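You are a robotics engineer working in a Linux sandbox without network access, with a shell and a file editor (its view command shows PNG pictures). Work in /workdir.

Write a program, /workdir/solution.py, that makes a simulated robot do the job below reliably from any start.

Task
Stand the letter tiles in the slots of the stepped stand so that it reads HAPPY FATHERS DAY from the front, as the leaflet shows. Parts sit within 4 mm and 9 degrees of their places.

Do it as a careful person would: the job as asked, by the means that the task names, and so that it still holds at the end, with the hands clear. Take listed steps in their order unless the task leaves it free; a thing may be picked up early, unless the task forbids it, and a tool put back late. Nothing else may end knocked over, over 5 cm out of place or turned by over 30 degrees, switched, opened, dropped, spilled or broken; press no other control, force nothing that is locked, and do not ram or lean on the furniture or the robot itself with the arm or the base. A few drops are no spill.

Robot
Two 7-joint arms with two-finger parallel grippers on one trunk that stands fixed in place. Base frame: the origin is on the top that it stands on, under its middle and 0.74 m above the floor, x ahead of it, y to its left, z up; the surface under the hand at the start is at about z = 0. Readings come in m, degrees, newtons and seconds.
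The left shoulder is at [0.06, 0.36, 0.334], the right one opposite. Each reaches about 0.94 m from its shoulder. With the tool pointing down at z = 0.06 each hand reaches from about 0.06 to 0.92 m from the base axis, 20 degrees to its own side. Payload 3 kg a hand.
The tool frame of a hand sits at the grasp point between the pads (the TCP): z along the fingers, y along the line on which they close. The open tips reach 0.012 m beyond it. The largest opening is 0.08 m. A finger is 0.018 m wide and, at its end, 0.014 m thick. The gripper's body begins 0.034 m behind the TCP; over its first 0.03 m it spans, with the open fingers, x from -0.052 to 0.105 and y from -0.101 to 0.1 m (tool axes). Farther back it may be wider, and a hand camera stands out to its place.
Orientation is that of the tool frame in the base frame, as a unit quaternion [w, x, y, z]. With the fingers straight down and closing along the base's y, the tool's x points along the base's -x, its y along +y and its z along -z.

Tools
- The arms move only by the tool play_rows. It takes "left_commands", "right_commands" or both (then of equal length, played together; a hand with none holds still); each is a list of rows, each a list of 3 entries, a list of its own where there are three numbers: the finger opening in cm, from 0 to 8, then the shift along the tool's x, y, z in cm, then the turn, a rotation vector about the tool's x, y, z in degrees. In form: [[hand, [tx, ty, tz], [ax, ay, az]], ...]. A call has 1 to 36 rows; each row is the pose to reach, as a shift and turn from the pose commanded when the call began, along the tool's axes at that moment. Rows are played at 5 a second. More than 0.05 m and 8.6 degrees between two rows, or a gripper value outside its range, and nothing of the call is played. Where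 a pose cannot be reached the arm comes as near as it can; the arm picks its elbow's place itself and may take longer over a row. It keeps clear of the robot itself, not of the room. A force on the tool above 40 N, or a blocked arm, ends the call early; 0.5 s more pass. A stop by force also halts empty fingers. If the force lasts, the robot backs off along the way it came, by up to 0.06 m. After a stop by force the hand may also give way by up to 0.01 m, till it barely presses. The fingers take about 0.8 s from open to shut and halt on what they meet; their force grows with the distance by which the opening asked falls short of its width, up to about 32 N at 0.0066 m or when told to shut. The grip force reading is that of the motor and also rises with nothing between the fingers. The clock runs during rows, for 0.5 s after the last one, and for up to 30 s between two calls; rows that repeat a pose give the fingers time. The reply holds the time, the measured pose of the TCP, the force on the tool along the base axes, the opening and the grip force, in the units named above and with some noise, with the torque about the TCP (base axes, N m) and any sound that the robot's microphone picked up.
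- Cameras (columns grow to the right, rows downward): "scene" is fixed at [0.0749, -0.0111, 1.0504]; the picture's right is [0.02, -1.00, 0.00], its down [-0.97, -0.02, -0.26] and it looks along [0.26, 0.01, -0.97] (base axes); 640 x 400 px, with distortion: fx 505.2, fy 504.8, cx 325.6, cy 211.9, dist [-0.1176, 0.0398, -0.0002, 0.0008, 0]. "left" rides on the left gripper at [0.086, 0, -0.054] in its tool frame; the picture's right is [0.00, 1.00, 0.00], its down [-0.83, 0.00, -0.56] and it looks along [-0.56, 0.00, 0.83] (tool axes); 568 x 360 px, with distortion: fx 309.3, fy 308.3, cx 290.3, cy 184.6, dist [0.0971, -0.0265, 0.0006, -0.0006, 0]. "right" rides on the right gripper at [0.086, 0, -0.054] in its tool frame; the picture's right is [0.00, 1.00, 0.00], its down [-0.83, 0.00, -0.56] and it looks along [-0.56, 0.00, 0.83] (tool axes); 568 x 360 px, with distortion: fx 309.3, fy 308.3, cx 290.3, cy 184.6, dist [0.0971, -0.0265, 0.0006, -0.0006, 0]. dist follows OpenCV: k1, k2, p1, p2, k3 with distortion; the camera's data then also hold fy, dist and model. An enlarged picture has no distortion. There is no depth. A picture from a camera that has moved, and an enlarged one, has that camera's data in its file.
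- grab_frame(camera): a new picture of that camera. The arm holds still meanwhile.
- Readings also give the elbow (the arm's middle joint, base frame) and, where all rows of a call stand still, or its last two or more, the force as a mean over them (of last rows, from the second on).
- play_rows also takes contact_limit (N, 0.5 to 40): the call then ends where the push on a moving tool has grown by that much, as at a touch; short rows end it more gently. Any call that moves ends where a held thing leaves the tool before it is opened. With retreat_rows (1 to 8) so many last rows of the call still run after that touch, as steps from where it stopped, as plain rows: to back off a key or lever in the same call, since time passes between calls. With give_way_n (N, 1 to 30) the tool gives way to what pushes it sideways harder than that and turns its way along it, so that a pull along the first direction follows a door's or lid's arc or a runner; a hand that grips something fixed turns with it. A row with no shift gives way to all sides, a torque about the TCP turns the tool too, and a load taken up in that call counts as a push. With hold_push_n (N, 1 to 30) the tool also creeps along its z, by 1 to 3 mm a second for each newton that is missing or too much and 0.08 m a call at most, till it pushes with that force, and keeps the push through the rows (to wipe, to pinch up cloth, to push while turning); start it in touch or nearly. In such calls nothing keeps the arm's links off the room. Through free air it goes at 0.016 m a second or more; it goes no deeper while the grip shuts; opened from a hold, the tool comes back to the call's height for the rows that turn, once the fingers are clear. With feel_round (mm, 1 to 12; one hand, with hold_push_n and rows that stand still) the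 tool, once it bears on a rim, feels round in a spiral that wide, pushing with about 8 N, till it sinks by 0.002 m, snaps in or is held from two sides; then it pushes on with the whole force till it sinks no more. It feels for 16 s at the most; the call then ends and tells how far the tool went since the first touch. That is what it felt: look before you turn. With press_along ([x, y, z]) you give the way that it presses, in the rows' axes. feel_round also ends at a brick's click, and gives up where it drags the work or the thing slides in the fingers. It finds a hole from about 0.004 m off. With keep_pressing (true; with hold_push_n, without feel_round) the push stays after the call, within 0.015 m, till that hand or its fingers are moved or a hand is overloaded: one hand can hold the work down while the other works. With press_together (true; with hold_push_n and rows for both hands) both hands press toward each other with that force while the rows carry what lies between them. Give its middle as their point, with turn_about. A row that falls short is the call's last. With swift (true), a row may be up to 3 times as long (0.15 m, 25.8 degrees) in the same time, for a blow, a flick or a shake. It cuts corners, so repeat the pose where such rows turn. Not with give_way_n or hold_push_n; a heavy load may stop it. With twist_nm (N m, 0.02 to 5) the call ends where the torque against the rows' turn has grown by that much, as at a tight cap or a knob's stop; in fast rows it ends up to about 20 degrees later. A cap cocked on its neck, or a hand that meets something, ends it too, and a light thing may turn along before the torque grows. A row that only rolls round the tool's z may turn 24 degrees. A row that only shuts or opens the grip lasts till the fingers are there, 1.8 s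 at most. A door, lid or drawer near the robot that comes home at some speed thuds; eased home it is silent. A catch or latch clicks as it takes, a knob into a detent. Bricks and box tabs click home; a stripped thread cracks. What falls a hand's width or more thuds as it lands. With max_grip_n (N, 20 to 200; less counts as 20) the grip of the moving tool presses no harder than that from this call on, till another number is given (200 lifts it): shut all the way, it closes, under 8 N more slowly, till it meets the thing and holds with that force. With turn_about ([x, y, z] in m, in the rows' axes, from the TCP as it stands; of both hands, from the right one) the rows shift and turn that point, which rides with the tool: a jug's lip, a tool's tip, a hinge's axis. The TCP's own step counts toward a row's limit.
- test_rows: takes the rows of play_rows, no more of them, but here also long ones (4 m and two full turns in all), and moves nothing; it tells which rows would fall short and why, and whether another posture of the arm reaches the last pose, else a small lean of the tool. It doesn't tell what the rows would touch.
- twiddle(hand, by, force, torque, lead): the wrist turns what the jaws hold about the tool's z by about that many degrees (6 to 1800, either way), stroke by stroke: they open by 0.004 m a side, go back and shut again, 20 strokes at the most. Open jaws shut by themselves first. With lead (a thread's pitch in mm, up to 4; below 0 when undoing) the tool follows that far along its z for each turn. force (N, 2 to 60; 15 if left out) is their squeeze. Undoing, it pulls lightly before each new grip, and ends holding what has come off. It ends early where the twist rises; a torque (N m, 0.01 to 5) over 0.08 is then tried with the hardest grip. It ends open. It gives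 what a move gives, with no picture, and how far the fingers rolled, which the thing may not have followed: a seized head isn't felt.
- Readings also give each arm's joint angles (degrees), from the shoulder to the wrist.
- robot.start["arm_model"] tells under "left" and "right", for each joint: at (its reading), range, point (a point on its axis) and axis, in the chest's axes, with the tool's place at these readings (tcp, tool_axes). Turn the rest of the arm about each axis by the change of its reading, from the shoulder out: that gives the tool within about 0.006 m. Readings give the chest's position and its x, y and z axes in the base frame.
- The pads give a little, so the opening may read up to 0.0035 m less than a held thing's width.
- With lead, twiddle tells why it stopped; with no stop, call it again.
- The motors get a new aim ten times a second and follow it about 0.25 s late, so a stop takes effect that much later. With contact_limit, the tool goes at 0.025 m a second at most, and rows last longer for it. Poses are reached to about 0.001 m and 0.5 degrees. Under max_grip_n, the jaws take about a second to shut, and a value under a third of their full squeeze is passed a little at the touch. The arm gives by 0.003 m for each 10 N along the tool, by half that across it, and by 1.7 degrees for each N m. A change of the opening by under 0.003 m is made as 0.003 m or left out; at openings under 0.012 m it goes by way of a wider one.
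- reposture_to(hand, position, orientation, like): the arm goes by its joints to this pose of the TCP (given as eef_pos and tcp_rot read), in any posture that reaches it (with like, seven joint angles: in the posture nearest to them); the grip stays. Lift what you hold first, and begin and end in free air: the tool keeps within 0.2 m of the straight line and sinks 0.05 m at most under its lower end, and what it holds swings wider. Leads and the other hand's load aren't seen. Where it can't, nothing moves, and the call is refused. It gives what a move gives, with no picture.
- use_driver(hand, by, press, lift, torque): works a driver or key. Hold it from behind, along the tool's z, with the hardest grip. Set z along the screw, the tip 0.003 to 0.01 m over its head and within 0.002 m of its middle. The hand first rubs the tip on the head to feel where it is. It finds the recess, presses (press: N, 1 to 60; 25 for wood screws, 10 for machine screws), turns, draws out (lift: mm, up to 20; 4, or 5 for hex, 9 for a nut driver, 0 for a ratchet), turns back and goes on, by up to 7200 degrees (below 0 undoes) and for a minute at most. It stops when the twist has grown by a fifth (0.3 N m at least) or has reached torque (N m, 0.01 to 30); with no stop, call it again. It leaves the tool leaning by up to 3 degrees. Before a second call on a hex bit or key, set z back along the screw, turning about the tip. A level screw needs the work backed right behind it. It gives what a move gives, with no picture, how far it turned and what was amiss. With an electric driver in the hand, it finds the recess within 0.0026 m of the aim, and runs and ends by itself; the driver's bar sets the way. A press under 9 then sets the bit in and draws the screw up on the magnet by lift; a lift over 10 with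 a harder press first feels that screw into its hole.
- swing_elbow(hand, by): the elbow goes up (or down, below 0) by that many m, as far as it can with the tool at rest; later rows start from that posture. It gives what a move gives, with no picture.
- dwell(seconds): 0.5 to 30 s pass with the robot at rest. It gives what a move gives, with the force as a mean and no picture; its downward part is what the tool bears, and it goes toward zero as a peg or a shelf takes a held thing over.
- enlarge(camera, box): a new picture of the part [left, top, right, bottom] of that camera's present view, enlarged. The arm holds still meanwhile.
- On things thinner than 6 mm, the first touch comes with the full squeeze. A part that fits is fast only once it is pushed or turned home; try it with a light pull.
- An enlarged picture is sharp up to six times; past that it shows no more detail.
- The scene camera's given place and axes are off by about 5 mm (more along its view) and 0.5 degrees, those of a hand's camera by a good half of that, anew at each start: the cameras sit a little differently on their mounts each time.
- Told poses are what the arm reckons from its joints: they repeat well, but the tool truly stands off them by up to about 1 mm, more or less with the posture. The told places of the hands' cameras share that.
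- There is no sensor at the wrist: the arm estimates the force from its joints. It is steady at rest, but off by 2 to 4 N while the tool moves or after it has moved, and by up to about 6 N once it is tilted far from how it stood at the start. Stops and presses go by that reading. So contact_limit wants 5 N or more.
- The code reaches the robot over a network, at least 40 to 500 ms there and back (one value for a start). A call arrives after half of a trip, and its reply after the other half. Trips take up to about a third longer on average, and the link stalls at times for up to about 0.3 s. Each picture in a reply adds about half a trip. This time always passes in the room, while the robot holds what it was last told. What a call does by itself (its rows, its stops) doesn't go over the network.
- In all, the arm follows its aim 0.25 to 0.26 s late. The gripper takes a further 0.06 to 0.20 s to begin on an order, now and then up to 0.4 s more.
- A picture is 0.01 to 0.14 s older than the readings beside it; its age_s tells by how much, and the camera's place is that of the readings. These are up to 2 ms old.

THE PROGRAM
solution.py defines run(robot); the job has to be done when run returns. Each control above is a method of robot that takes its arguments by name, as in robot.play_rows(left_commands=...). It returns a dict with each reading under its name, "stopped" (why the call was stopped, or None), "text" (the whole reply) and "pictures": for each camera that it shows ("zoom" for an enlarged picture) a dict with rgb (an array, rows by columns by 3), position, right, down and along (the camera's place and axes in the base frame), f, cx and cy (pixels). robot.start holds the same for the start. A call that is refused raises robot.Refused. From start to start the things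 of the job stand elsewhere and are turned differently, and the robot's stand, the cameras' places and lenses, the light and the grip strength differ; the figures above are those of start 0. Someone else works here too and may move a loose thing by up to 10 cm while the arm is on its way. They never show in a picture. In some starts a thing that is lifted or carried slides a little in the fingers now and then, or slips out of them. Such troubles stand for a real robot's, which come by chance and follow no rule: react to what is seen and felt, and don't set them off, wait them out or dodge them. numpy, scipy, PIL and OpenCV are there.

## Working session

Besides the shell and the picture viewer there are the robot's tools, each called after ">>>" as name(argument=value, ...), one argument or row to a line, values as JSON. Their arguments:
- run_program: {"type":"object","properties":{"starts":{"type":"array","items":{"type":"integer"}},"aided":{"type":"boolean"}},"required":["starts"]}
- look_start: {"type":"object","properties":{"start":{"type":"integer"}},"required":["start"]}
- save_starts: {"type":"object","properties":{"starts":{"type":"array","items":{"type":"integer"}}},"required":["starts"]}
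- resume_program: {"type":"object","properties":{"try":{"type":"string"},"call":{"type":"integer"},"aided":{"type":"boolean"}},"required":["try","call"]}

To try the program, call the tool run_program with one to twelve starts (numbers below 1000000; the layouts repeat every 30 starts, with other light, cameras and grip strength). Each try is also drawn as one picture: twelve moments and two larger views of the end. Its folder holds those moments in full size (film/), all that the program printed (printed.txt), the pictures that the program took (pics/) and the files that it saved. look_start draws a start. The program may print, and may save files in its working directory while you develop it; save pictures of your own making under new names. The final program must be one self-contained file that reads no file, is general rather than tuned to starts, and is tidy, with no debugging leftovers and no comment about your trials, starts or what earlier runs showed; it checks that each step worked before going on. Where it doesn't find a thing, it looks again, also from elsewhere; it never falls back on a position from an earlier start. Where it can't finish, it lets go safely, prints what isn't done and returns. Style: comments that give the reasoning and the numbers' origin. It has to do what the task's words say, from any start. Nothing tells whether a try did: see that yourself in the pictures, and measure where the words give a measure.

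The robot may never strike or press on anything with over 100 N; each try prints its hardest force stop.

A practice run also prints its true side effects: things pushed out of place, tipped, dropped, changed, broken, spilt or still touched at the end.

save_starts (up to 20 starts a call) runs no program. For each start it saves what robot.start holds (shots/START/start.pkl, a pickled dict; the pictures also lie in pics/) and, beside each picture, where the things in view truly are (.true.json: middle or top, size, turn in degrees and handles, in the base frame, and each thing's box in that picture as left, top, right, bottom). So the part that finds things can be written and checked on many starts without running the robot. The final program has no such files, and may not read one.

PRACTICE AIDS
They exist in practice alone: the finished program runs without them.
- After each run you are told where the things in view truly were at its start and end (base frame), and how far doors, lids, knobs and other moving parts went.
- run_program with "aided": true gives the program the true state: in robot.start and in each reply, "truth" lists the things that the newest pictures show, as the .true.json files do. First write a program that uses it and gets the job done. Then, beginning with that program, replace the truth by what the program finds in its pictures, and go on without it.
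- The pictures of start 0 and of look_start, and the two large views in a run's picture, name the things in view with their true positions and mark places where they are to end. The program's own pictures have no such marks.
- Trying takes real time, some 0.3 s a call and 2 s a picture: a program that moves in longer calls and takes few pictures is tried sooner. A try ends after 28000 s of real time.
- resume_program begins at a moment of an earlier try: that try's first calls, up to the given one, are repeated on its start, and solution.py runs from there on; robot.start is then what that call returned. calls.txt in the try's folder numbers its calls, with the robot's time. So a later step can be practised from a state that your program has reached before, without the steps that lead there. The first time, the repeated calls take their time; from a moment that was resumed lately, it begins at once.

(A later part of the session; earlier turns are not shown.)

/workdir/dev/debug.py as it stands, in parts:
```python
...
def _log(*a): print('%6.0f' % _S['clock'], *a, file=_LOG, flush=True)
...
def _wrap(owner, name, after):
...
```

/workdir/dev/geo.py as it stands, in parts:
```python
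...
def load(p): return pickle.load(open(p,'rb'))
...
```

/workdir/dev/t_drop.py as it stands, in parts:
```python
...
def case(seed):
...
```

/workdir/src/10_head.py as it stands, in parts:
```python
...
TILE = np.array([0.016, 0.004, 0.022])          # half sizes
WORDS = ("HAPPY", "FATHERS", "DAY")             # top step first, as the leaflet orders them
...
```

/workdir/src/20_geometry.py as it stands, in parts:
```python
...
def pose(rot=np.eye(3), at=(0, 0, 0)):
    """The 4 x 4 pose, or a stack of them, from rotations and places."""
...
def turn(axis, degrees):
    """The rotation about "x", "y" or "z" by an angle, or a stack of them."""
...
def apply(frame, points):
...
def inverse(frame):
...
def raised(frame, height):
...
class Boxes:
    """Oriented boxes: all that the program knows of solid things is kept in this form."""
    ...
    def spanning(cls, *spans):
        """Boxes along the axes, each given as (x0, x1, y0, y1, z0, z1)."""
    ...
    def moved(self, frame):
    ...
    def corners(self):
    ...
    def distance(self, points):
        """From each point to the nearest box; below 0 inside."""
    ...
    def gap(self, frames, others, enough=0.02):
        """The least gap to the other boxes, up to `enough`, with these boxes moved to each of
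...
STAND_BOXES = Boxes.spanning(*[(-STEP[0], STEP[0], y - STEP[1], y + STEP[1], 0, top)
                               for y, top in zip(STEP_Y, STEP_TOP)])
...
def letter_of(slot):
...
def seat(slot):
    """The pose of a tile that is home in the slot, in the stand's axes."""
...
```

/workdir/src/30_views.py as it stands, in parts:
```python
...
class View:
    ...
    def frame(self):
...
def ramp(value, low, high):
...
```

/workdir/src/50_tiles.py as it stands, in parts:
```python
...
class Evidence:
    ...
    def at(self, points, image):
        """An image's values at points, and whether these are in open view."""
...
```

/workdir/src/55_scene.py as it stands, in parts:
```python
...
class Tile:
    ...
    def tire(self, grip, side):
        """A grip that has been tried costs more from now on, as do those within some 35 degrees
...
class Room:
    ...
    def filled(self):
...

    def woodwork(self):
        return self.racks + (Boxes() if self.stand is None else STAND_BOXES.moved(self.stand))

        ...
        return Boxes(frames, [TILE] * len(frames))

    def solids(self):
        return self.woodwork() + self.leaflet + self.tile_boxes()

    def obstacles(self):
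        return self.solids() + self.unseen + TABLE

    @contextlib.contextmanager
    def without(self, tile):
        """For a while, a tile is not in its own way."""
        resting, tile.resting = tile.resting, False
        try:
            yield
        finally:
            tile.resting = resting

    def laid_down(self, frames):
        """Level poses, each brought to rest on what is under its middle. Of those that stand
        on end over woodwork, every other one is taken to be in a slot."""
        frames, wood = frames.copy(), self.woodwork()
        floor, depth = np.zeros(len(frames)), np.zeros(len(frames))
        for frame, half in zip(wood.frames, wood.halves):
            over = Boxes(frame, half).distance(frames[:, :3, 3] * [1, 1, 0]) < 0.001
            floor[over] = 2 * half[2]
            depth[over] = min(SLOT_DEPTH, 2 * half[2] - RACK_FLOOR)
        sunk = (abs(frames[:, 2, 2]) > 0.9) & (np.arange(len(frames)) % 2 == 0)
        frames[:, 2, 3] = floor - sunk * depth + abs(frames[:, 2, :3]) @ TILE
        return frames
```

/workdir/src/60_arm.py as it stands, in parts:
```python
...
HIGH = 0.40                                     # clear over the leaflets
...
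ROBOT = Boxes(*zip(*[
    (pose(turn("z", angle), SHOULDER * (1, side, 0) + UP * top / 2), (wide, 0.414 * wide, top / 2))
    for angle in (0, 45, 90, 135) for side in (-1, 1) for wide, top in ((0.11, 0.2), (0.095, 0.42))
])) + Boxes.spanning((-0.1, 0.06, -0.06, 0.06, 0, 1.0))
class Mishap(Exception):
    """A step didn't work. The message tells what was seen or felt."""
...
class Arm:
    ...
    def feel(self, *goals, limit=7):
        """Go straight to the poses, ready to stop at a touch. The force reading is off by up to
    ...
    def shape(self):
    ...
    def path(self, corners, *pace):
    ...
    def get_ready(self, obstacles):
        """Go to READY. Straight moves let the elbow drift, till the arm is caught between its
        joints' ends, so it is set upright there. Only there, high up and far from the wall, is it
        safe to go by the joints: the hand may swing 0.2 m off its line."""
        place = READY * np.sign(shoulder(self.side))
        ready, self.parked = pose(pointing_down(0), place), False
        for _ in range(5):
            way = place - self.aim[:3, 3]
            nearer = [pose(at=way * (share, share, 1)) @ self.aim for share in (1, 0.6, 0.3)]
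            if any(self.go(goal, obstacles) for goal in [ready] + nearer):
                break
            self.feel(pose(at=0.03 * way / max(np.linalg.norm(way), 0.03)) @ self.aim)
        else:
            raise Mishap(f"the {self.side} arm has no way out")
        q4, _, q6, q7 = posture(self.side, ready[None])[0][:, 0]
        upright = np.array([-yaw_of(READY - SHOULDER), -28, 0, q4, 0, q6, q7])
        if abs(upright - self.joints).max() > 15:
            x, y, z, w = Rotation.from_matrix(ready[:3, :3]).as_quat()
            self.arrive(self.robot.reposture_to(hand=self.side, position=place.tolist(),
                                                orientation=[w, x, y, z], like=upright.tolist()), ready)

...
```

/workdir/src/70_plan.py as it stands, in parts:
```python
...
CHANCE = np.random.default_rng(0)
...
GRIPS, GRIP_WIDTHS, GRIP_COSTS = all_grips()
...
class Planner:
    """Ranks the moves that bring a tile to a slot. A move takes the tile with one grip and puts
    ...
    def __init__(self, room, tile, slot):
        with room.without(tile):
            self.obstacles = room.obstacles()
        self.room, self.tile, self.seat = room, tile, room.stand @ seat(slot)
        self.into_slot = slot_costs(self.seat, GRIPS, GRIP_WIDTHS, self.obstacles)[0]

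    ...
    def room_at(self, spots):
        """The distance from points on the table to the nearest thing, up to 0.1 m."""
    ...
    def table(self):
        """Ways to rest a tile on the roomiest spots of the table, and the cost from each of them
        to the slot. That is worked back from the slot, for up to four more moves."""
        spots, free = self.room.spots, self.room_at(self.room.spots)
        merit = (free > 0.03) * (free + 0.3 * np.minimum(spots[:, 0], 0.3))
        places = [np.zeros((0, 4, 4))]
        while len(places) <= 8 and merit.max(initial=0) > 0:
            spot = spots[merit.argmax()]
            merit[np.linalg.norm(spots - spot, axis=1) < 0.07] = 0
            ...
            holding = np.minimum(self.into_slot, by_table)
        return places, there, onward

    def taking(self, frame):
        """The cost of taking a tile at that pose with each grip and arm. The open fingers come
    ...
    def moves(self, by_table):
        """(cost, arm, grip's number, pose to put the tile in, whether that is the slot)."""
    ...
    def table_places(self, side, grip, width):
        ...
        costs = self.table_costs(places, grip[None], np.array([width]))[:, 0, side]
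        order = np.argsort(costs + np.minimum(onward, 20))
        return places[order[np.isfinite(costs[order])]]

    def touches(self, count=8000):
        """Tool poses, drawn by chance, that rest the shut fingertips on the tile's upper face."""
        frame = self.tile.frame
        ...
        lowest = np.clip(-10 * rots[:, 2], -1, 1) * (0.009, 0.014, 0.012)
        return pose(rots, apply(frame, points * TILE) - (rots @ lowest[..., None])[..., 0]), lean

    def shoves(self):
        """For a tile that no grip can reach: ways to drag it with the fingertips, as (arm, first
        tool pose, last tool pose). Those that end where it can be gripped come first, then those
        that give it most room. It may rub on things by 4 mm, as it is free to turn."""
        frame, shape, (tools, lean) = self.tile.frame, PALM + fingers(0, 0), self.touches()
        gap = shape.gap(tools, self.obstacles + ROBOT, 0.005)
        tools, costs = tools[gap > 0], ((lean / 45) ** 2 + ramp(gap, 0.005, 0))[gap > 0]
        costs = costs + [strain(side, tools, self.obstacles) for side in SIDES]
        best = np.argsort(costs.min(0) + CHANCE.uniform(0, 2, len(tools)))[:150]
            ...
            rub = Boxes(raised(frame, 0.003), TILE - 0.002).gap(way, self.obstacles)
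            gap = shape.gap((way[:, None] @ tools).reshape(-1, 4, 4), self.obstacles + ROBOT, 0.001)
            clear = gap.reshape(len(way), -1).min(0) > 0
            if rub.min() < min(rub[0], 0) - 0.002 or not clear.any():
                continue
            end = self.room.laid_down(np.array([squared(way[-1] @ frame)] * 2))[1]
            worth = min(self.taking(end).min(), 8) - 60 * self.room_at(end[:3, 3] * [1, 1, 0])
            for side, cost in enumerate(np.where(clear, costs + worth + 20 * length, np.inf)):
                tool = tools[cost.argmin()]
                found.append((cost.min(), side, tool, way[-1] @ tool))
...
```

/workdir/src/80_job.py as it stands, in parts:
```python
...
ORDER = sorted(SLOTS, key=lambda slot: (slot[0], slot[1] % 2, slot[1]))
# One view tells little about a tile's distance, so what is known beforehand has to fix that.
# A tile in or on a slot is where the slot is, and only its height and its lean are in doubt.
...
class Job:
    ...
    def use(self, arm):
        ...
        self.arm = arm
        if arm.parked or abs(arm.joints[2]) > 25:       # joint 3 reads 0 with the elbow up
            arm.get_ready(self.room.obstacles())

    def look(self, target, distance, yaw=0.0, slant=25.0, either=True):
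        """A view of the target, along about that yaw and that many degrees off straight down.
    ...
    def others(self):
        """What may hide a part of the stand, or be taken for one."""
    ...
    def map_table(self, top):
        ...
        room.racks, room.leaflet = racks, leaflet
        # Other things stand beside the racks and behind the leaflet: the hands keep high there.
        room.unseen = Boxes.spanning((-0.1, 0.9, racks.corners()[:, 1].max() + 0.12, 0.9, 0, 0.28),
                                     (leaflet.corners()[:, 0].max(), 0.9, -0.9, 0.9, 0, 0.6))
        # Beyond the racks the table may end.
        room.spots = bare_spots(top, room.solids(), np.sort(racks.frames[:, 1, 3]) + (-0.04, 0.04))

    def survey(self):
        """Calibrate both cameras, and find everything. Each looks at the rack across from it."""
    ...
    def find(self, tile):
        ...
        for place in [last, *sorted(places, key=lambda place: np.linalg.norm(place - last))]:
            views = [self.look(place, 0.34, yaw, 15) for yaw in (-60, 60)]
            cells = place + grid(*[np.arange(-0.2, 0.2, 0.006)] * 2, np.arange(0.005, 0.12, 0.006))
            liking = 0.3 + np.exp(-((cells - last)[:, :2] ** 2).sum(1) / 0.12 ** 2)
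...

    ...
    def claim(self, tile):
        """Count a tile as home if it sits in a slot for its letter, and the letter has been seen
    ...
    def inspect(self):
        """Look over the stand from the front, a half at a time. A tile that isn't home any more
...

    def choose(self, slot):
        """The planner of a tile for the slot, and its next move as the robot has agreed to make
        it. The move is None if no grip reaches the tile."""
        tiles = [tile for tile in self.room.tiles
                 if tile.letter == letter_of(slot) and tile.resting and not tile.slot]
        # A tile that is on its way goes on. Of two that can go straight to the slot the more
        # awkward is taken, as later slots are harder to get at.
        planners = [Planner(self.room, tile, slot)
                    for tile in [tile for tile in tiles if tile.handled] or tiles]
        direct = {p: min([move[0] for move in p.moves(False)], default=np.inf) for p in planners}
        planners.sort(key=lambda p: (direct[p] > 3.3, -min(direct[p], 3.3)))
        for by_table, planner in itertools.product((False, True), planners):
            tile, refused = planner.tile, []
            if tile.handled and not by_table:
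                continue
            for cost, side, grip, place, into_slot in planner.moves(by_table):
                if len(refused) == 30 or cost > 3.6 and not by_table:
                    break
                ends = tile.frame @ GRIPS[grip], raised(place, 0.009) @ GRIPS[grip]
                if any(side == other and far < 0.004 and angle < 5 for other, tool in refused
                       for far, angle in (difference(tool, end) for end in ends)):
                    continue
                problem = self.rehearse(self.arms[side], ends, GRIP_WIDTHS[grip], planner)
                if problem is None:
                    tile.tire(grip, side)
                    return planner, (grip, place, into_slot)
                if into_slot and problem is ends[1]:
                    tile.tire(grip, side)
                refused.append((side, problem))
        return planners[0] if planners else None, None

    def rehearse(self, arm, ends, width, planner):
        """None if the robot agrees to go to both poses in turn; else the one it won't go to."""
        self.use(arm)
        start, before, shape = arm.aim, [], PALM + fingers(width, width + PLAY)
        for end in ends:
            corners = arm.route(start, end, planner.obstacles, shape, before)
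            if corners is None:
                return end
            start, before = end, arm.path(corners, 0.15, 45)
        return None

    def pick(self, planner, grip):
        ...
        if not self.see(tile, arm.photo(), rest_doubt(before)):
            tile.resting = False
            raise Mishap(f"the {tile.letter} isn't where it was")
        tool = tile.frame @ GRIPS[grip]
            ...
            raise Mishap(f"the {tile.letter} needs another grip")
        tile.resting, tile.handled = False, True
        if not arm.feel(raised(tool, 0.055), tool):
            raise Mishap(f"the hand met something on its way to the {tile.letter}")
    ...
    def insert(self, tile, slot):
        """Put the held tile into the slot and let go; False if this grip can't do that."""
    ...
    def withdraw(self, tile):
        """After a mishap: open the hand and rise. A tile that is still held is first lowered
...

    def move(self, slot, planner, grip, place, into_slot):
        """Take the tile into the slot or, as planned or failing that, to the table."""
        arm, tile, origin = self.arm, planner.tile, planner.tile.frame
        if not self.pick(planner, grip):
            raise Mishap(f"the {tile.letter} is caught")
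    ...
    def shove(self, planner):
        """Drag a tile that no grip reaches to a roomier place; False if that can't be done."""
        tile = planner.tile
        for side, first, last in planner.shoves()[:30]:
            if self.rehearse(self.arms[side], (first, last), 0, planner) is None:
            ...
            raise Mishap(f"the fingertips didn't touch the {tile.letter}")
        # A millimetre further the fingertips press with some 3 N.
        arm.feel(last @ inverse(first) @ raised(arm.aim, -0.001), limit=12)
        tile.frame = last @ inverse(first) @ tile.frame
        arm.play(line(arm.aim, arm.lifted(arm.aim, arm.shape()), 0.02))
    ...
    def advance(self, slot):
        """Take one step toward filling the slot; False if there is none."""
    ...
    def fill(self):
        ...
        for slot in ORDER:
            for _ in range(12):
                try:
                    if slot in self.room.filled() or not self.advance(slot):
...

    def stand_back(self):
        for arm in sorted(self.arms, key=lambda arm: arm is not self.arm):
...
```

```bash
cd /workdir && grep -n -B2 -A3 -e '40 N' -e 'above' -e 'exceed' runs/021_start0/log.txt | cut -c1-220 | head -20; echo; tail -22 runs/021_start0/log.txt | cut -c1-250
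```

```text
53-   246   STOP changed by as much as was asked; the com None
54-   246   play ended [-3.1  1.2 -4.3] [0.1 0.  0.1] [-0.3, 1.0, -0.2] [120.0, 33.2, -55.0, 144.3, -10.7, -4.8, 88.8]
55:   250   STOP passed its limit at 40 N (the readings a None
56-   250   play ended [-0.7  6.2 -0.7] [-0.2  0.  -0.2] [0.1, 2.8, 0.5] [122.2, 32.6, -57.3, 147.8, -10.5, -7.1, 88.1]
57-   258   STOP changed by as much as was asked; the com None
58-   258   play ended [ 0.1  0.4 -5.9] [-0.   0.1  0. ] [-1.1, 1.0, 1.0] [90.6, 21.4, -29.5, 133.3, 21.5, 29.6, 43.9]

   624   test: left hand would fall short: row 1, 2, 3, 4 (row 1: joint 5, 6 at its end (1 is at the shoulder); short by 0.071 m and 0.0 degrees; another posture of the arm reaches the 
   630   test: left hand would fall short: row 1, 2 (row 1: joint 5, 6 at its end (1 is at the shoulder); short by 0.088 m and 8.0 degrees; another posture of the arm reaches the last p
   630   test: left hand would fall short: row 1, 2 (row 1: joint 5, 6 at its end (1 is at the shoulder); short by 0.088 m and 8.0 degrees; another posture of the arm reaches the last p
   630   test: left hand would fall short: row 1, 2, 3 (row 1: joint 5, 6 at its end (1 is at the shoulder); short by 0.007 m and 0.0 degrees; another posture of the arm reaches the las
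   630   test: left hand would fall short: row 1, 2 (row 1: joint 5, 6 at its end (1 is at the shoulder); short by 0.088 m and 0.0 degrees; another posture of the arm reaches the last p
   630   test: left hand would fall short: row 1, 2, 3, 4 (row 1: joint 5, 6 at its end (1 is at the shoulder); short by 0.088 m and 0.0 degrees; another posture of the arm reaches the 
   630   test: left hand would fall short: row 1, 2 (row 1: joint 5, 6 at its end (1 is at the shoulder); short by 0.089 m and 0.0 degrees; another posture of the arm reaches the last p
   630   test: left hand would fall short: row 1, 2 (row 1: joint 5, 6 at its end (1 is at the shoulder); short by 0.089 m and 0.0 degrees; another posture of the arm reaches the last p
   630   test: left hand would fall short: row 1, 2, 3 (row 1: joint 5, 6 at its end (1 is at the shoulder); short by 0.007 m and 0.0 degrees; another posture of the arm reaches the las
   630   test: left hand would fall short: row 1, 2 (row 1: joint 5, 6 at its end (1 is at the shoulder); short by 0.088 m and 0.0 degrees; another posture of the arm reaches the last p
   630   test: left hand would fall short: row 1, 2, 3, 4 (row 1: joint 5, 6 at its end (1 is at the shoulder); short by 0.088 m and 0.0 degrees; another posture of the arm reaches the 
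   630   test: left hand would fall short: row 1, 2 (row 1: joint 5, 6 at its end (1 is at the shoulder); short by 0.081 m and 1.0 degrees; another posture of the arm reaches the last p
   630   test: left hand would fall short: row 1, 2 (row 1: joint 5, 6 at its end (1 is at the shoulder); short by 0.081 m and 1.0 degrees; another posture of the arm reaches the last p
   630   test: left hand would fall short: row 1, 2, 3 (row 1: joint 5, 6 at its end (1 is at the shoulder); short by 0.007 m and 0.0 degrees; another posture of the arm reaches the las
   630   test: left hand would fall short: row 1, 2 (row 1: joint 5, 6 at its end (1 is at the shoulder); short by 0.088 m and 0.0 degrees; another posture of the arm reaches the last p
   630   test: left hand would fall short: row 1, 2, 3, 4 (row 1: joint 5, 6 at its end (1 is at the shoulder); short by 0.088 m and 0.0 degrees; another posture of the arm reaches the 
   630   test: left hand would fall short: row 1, 2 (row 1: joint 5, 6 at its end (1 is at the shoulder); short by 0.079 m and 0.0 degrees; another posture of the arm reaches the last p
   630   test: left hand would fall short: row 1, 2 (row 1: joint 5, 6 at its end (1 is at the shoulder); short by 0.079 m and 0.0 degrees; another posture of the arm reaches the last p
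   630   test: left hand would fall short: row 1, 2, 3 (row 1: joint 5, 6 at its end (1 is at the shoulder); short by 0.007 m and 0.0 degrees; another posture of the arm reaches the las
   630   test: left hand would fall short: row 1, 2 (row 1: joint 5, 6 at its end (1 is at the shoulder); short by 0.088 m and 0.0 degrees; another posture of the arm reaches the last p
   630   test: left hand would fall short: row 1, 2, 3, 4 (row 1: joint 5, 6 at its end (1 is at the shoulder); short by 0.088 m and 0.0 degrees; another posture of the arm reaches the 
   636 MISHAP the left arm has no way out
```

```bash
cd /workdir && grep -e 'play ended' -e STOP -e MISHAP -e SHORT runs/021_start0/log.txt | tail -24 | cut -c1-200 | sed 's/STOP changed by as much.*/touch/'; grep test: runs/021_start0/log.txt | cut -c1-120 | awk '{print $1}' | uniq -c
```

```text
   432   touch
   432   play ended [-0.2 -0.6 -5. ] [0.1 0.  0.1] [-2.1, 1.0, -0.4] [60.6, 20.9, 6.0, 158.9, -6.9, -6.2, 72.9]
   453   touch
   453   play ended [ 0.6 -1.7 -4.5] [-0.1  0.   0.1] [-3.1, 1.7, -1.7] [65.3, 19.9, 6.1, 147.1, 146.7, 9.1, -75.5]
   475   touch
   475   play ended [-0.3 -1.1 -5. ] [ 0.2 -0.  -0. ] [-3.1, 1.3, -1.0] [32.0, 22.8, 36.2, 156.7, 32.5, 3.6, -26.6]
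   495   touch
   495   play ended [-0.1 -1.7 -4.7] [-0.  -0.   0.1] [-3.7, 2.5, -1.6] [25.0, 22.4, 40.4, 160.5, 29.8, 1.4, -26.7]
   517   touch
   517   play ended [ 2.4 -1.5 -4.1] [-0.  -0.1 -0. ] [-3.7, 1.8, -0.4] [20.5, 26.0, 39.4, 150.0, 43.5, 22.3, 12.5]
   538   touch
   538   play ended [-0.2  0.1 -5.3] [-0.  -0.1  0. ] [-2.2, 2.2, -1.2] [27.9, 21.9, 24.8, 155.5, -64.6, 10.0, 115.3]
   541   touch
   541   play ended [-2.1 16.7 -1.8] [ 0.1  0.1 -0. ] [-1.0, 1.0, 3.1] [28.2, 22.5, 25.6, 154.6, -63.3, 10.6, 114.9]
   558   touch
   558   play ended [ 2.5  0.  -4.7] [ 0.4 -0.2 -0. ] [-3.5, 0.5, -1.7] [15.2, 25.3, 39.6, 152.0, 18.5, 27.0, 36.7]
   562   touch
   562   play ended [ 0.1  3.5 -2.3] [-0.3 -0.1 -0.1] [-3.2, 1.1, 1.9] [18.2, 26.7, 38.7, 149.1, 17.7, 27.6, 39.4]
   564   play ended [-1.2  0.1  3.3] [ 0.  -0.  -0.1] [-2.3, 1.4, -1.8] [12.3, 14.5, 46.7, 151.2, 25.1, 37.1, 37.1]
   580   touch
   580   play ended [ 11.   -0.4 -18.9] [-0.1 -0.1 -0.1] [1.3, 1.1, 0.1] [20.7, 26.7, 41.2, 142.5, -20.6, 49.8, 21.5]
   602   touch
   602   play ended [-0.5 -1.1 -4.9] [-0.1 -0.  -0.1] [-1.4, 1.7, -1.2] [69.5, 22.0, 6.6, 144.9, 131.5, 1.7, -55.9]
   636 MISHAP the left arm has no way out
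     20 608
     20 613
     20 619
     20 624
     20 630
```

```bash
cd /workdir && python3 - <<'E'
import cv2,glob,numpy as np,json,collections
ims=[];names=collections.Counter()
for k in range(30):
    f=glob.glob(f'shots/{k}/pics/*scene.png')[0]; im=cv2.imread(f); ims.append(cv2.resize(im,(320,200),interpolation=cv2.INTER_AREA))
    for g in glob.glob(f'shots/{k}/pics/*.true.json'):
        t=json.load(open(g)); tr=[v for v in t.values() if isinstance(v,list) and v and isinstance(v[0],dict)]
        for x in (tr[0] if tr else []): names[x['name']]+=1
print(names)
cv2.imwrite('/tmp/o.png',np.vstack([np.hstack(ims[i:i+5]) for i in range(0,30,5)]))
E
```

```text
Counter({'letter tile': 1350, 'letter stand': 90})
```

View /tmp/o.png

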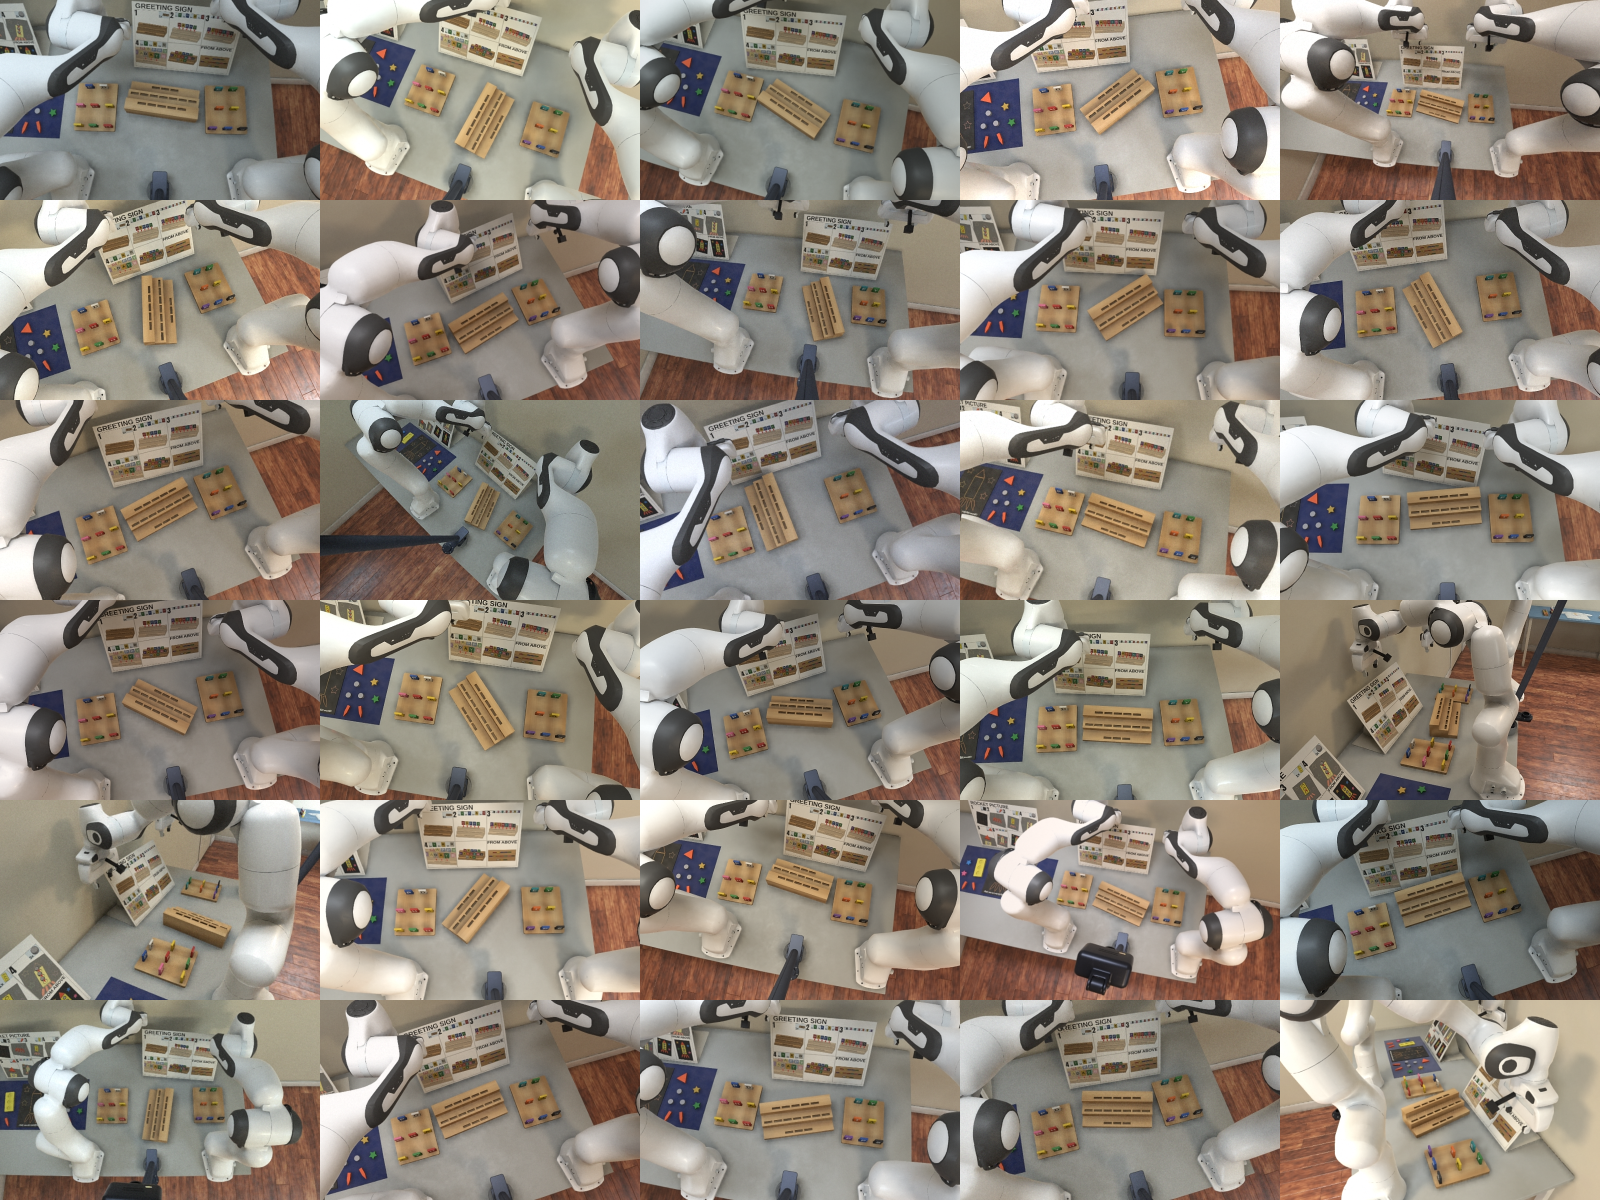

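```bash
cd /workdir && cat > /tmp/sub.py <<'E'
def sub(p,a,b):
    p='/workdir/src/'+p; s=open(p).read(); assert s.count(a)==1,(p,s.count(a),a); open(p,'w').write(s.replace(a,b))
def between(p,a,b,new):
    p='/workdir/src/'+p; s=open(p).read(); i=s.index(a); j=s.index(b,i) if b else len(s); open(p,'w').write(s[:i]+new+s[j:])
E
python3 - <<'E'
import sys; sys.path.insert(0,'/tmp')
from sub import *
sub('80_job.py','''        # Other things stand beside the racks and behind the leaflet: the hands keep high there.
        room.unseen = Boxes.spanning((-0.1, 0.9, racks.corners()[:, 1].max() + 0.12, 0.9, 0, 0.28),
                                     (leaflet.corners()[:, 0].max(), 0.9, -0.9, 0.9, 0, 0.6))
''','''        # Another leaflet stands beyond the racks on the left, and the wall is behind them both.
        far, left, _ = racks.corners().max(0)
        room.unseen = Boxes.spanning((far, 0.9, left + 0.1, 0.9, 0, 0.28),
                                     (leaflet.corners()[:, 0].max(), 0.9, -0.9, 0.9, 0, 0.6))
''')
sub('80_job.py','''        if arm.parked or abs(arm.joints[2]) > 25:       # joint 3 reads 0 with the elbow up
''','''        # Joint 3 reads 0 with the elbow up; joint 5 passes 100 degrees when the wrist flips.
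        if arm.parked or abs(arm.joints[2]) > 25 or abs(arm.joints[4]) > 100:
''')
sub('60_arm.py','''        for _ in range(5):
            way = place''','''        for _ in range(12):
            way = place''')
sub('60_arm.py','''        else:
            raise Mishap(f"the {self.side} arm has no way out")
''','''        if self.tool[2, 3] < HIGH - 0.1:
            raise Mishap(f"the {self.side} arm has no way out")
''')
sub('80_job.py','''            views = [self.look(place, 0.34, yaw, 15) for yaw in (-60, 60)]
''','''            yaws = np.array([-60, 60]) + 60 * (tile.searches - 1)
            views = [self.look(place, 0.34, yaw, 15) for yaw in yaws]
''')
sub('55_scene.py','''    def woodwork(self):''','''    def in_the_way(self, tile):
        """Whether a tile lies loose on the stand or against it."""
        return (tile.resting and not tile.slot
                and STAND_BOXES.moved(self.stand).distance(tile.frame[:3, 3]) < 0.03)

    def woodwork(self):''')
between('55_scene.py','    @contextlib.contextmanager','    def laid_down','''    @contextlib.contextmanager
    def without(self, *tiles):
        """The room as it would be without these tiles."""
        kept, self.tiles = self.tiles, [tile for tile in self.tiles if tile not in tiles]
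        try:
            yield
        finally:
            self.tiles = kept

''')
sub('70_plan.py','''        self.room, self.tile, self.seat = room, tile, room.stand @ seat(slot)
''','''        self.room, self.tile, self.slot, self.seat = room, tile, slot, room.stand @ seat(slot)
''')
sub('70_plan.py','''        return places, there, onward

''','''        return places, there, np.minimum(onward, 20)        # a slot may be blocked only for now

''')
sub('70_plan.py','np.argsort(costs + np.minimum(onward, 20))','np.argsort(costs + onward)')
sub('70_plan.py','''        """Tool poses, drawn by chance, that rest the shut fingertips on the tile's upper face."""''',
'''        """Tool poses, drawn by chance, that rest the shut fingers on the tile's upper face, and
        their leans. The fingers' flat ends slide on a tile, but one finger's outer edge takes it
        along, so the hand is rolled by 10 degrees or more."""''')
sub('70_plan.py','''        return pose(rots, apply(frame, points * TILE) - (rots @ lowest[..., None])[..., 0]), lean
''','''        tools = pose(rots, apply(frame, points * TILE) - (rots @ lowest[..., None])[..., 0])
        rolled = abs(rots[:, 2, 1]) > np.sin(np.radians(10))
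        return tools[rolled], lean[rolled]
''')
sub('70_plan.py','def touches(self, count=8000)','def touches(self, count=20000)')
sub('70_plan.py','''        that give it most room. It may rub on things by 4 mm, as it is free to turn."""''',
'''        that give it most room; chance adds enough that a vain drag isn't just repeated. The tile
        may rub on things by 4 mm, as it is free to turn."""''')
sub('70_plan.py','''        tools, costs = tools[gap > 0], ((lean / 45) ** 2 + ramp(gap, 0.005, 0))[gap > 0]
''','''        tools, costs = tools[gap > 0.0015], ((lean / 45) ** 2 + ramp(gap, 0.005, 0))[gap > 0.0015]
''')
sub('70_plan.py','''            gap = shape.gap((way[:, None] @ tools).reshape(-1, 4, 4), self.obstacles + ROBOT, 0.001)
            clear = gap.reshape(len(way), -1).min(0) > 0
''','''            gap = shape.gap((way[:, None] @ tools).reshape(-1, 4, 4), self.obstacles + ROBOT, 0.002)
            clear = gap.reshape(len(way), -1).min(0) > 0.0015
''')
sub('70_plan.py','''            worth = min(self.taking(end).min(), 8) - 60 * self.room_at(end[:3, 3] * [1, 1, 0])
            for side, cost in enumerate(np.where(clear, costs + worth + 20 * length, np.inf)):
''','''            rest = (min(self.taking(end).min(), 8) - 60 * self.room_at(end[:3, 3] * [1, 1, 0])
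                    + 20 * length + CHANCE.uniform(0, 1))
            for side, cost in enumerate(np.where(clear, costs + rest, np.inf)):
''')
between('80_job.py','    def choose(self, slot):','    def rehearse(','''    def choose(self, slot):
        """The planner of a tile for the slot, and its next move as the robot has agreed to make
        it. The move is None if no grip reaches the tile."""
        tiles = [tile for tile in self.room.tiles
                 if tile.letter == letter_of(slot) and tile.resting and not tile.slot]
        # A tile that is on its way goes on. Of two that can go straight to the slot the more
        # awkward is taken, as later slots are harder to get at.
        handled = [tile for tile in tiles if tile.handled]
        planners = [Planner(self.room, tile, slot)
                    for tile in list(filter(self.room.in_the_way, handled)) or handled or tiles]
        direct = {p: min([move[0] for move in p.moves(False)], default=np.inf) for p in planners}
        planners.sort(key=lambda p: (direct[p] > 3.3, -min(direct[p], 3.3)))
        # Working out the moves by way of the table takes seconds, and none costs less than 3.6.
        for by_table, planner in itertools.product((True,) if handled else (False, True), planners):
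            move = self.agreed(planner, [move for move in planner.moves(by_table)
                                         if by_table or move[0] < 3.6])
            if move:
                return planner, move
        return planners[0] if planners else None, None

    def make_way(self, planner):
        """For a tile that lies where the hand has no room: the planner and the move that take a
        neighbour out of its slot, if the nearest three are all that stands in the way."""
        room, tile = self.room, planner.tile
        apart = {other: difference(other.frame, tile.frame)[0] for other in room.tiles if other.slot}
        near = [other for other in sorted(apart, key=apart.get)[:3] if apart[other] < 0.075]
        with room.without(*near):
            if np.isinf(Planner(room, tile, planner.slot).taking(tile.frame)).all():
                return planner, None
        for other in (Planner(room, other, other.slot) for other in near):
            move = self.agreed(other, [move for move in other.moves(True) if not move[-1]])
            if move:
                tile.resting = False        # it may be leaning on that neighbour
                return other, move
        return planner, None

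    def agreed(self, planner, moves):
        """The first of the moves that the robot agrees to make, with its arm in use; or None."""
        tile, refused = planner.tile, []
        for _, side, grip, place, into_slot in moves:
            ends = tile.frame @ GRIPS[grip], raised(place, 0.009) @ GRIPS[grip]
            if len(refused) == 30 or any(
                    side == other and far < 0.004 and angle < 5 for other, tool in refused
                    for far, angle in (difference(tool, end) for end in ends)):
                continue
            problem = self.rehearse(self.arms[side], ends, GRIP_WIDTHS[grip], planner)
            if problem is None or into_slot and problem is ends[1]:
                tile.tire(grip, side)
            if problem is None:
                return grip, place, into_slot
            refused.append((side, problem))
        return None

''')
sub('80_job.py','''        tile.resting, tile.handled = False, True
        if not arm.feel''','''        tile.resting, tile.handled, tile.slot = False, True, None
        if not arm.feel''')
sub('80_job.py','''            tile.resting = False
            raise Mishap(f"the {tile.letter} isn't where it was")''','''            tile.resting, tile.slot = False, None
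            raise Mishap(f"the {tile.letter} isn't where it was")''')
sub('80_job.py','''    def move(self, slot, planner, grip, place, into_slot):
        """Take the tile into the slot or, as planned or failing that, to the table."""
        arm, tile, origin = self.arm, planner.tile, planner.tile.frame
''','''    def move(self, planner, grip, place, into_slot):
        """Take the tile into the slot or, as planned or failing that, to the table."""
        arm, tile, slot, origin = self.arm, planner.tile, planner.slot, planner.tile.frame
''')
sub('80_job.py','''        # A millimetre further the fingertips press with some 3 N.
        arm.feel(last @ inverse(first) @ raised(arm.aim, -0.001), limit=12)
''','''        # The arm gives 0.3 mm for each newton, so this presses with some 6 N.
        arm.feel(raised(arm.aim, -0.002), limit=12)
        arm.feel(last @ inverse(first) @ arm.aim, limit=12)
''')
between('80_job.py','            tile = planner.tile\n            try:','    def stand_back','''            if move is None and planner.tile.handled:
                planner, move = self.make_way(planner)
            tile = planner.tile
            try:
                if move is None:
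                    return tile.handled and self.shove(planner)
                self.move(planner, *move)
            except (Mishap, self.robot.Refused):
                self.withdraw(tile)
                raise
        self.claim(tile)
        return True

    def work(self):
        """Fill the slots in their order, but first see to a tile that lies loose on the stand.
        A slot that has used up its patience gets a second turn after all the others."""
        self.survey()
        room, steps = self.room, collections.Counter()
        while True:
            empty = [slot for slot in ORDER
                     if slot not in room.filled() and steps[slot] < 2 * PATIENCE]
            if not empty:
                if self.inspect():
                    return
                continue
            loose = [tile.letter for tile in room.tiles if tile.handled and room.in_the_way(tile)]
            slot = min(empty, key=lambda s: (steps[s] >= PATIENCE, letter_of(s) not in loose))
            steps[slot] += 1
            try:
                if steps[slot] % 8 == 0:        # a tile may have been knocked into the way unseen
                    self.inspect()
                elif not self.advance(slot):
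                    steps[slot] += 8
            except (Mishap, self.robot.Refused) as trouble:
                print(f"{WORDS[slot[0]]}, letter {slot[1] + 1}: {trouble}")

''')
sub('80_job.py','''# One view tells little''','''PATIENCE = 30       # steps for a slot; it takes one to three, and a drop takes some four more
# One view tells little''')
E
grep -n "Job.choose\|Job.insert" dev/*.py | head; cat >> dev/debug.py <<'E'
_wrap(Job, 'make_way', lambda r, j, p: _log('MAKE_WAY', r[1] and r[0].tile.letter))
E
sh dev/build.sh; cd dev; python3 - <<'E' 2>&1 | tail -12
from t_push import *
for seed in (30,16,272,65,242):
    room,t,slot=case(seed); t0=time.time(); s=Planner(room,t,slot).shoves(); print(seed,len(s),s and difference(*s[0][1:])[0],time.time()-t0)
E
```

```text
dev/x_drop.py:5:_ins0, _go0, _choose0 = Job.insert, Arm.go, Job.choose
dev/x_drop.py:21:Job.insert, Arm.go, Job.choose = _ins, _go, _ch
1929 solution.py
1232
30 22 0.01200000000000001 1.3375484943389893
16 16 0.012000000000000009 1.5643606185913086
272 50 0.01200000000000001 3.852628469467163
65 76 0.045000000000000005 3.443180561065674
242 92 0.07000000000000002 4.524461507797241
```

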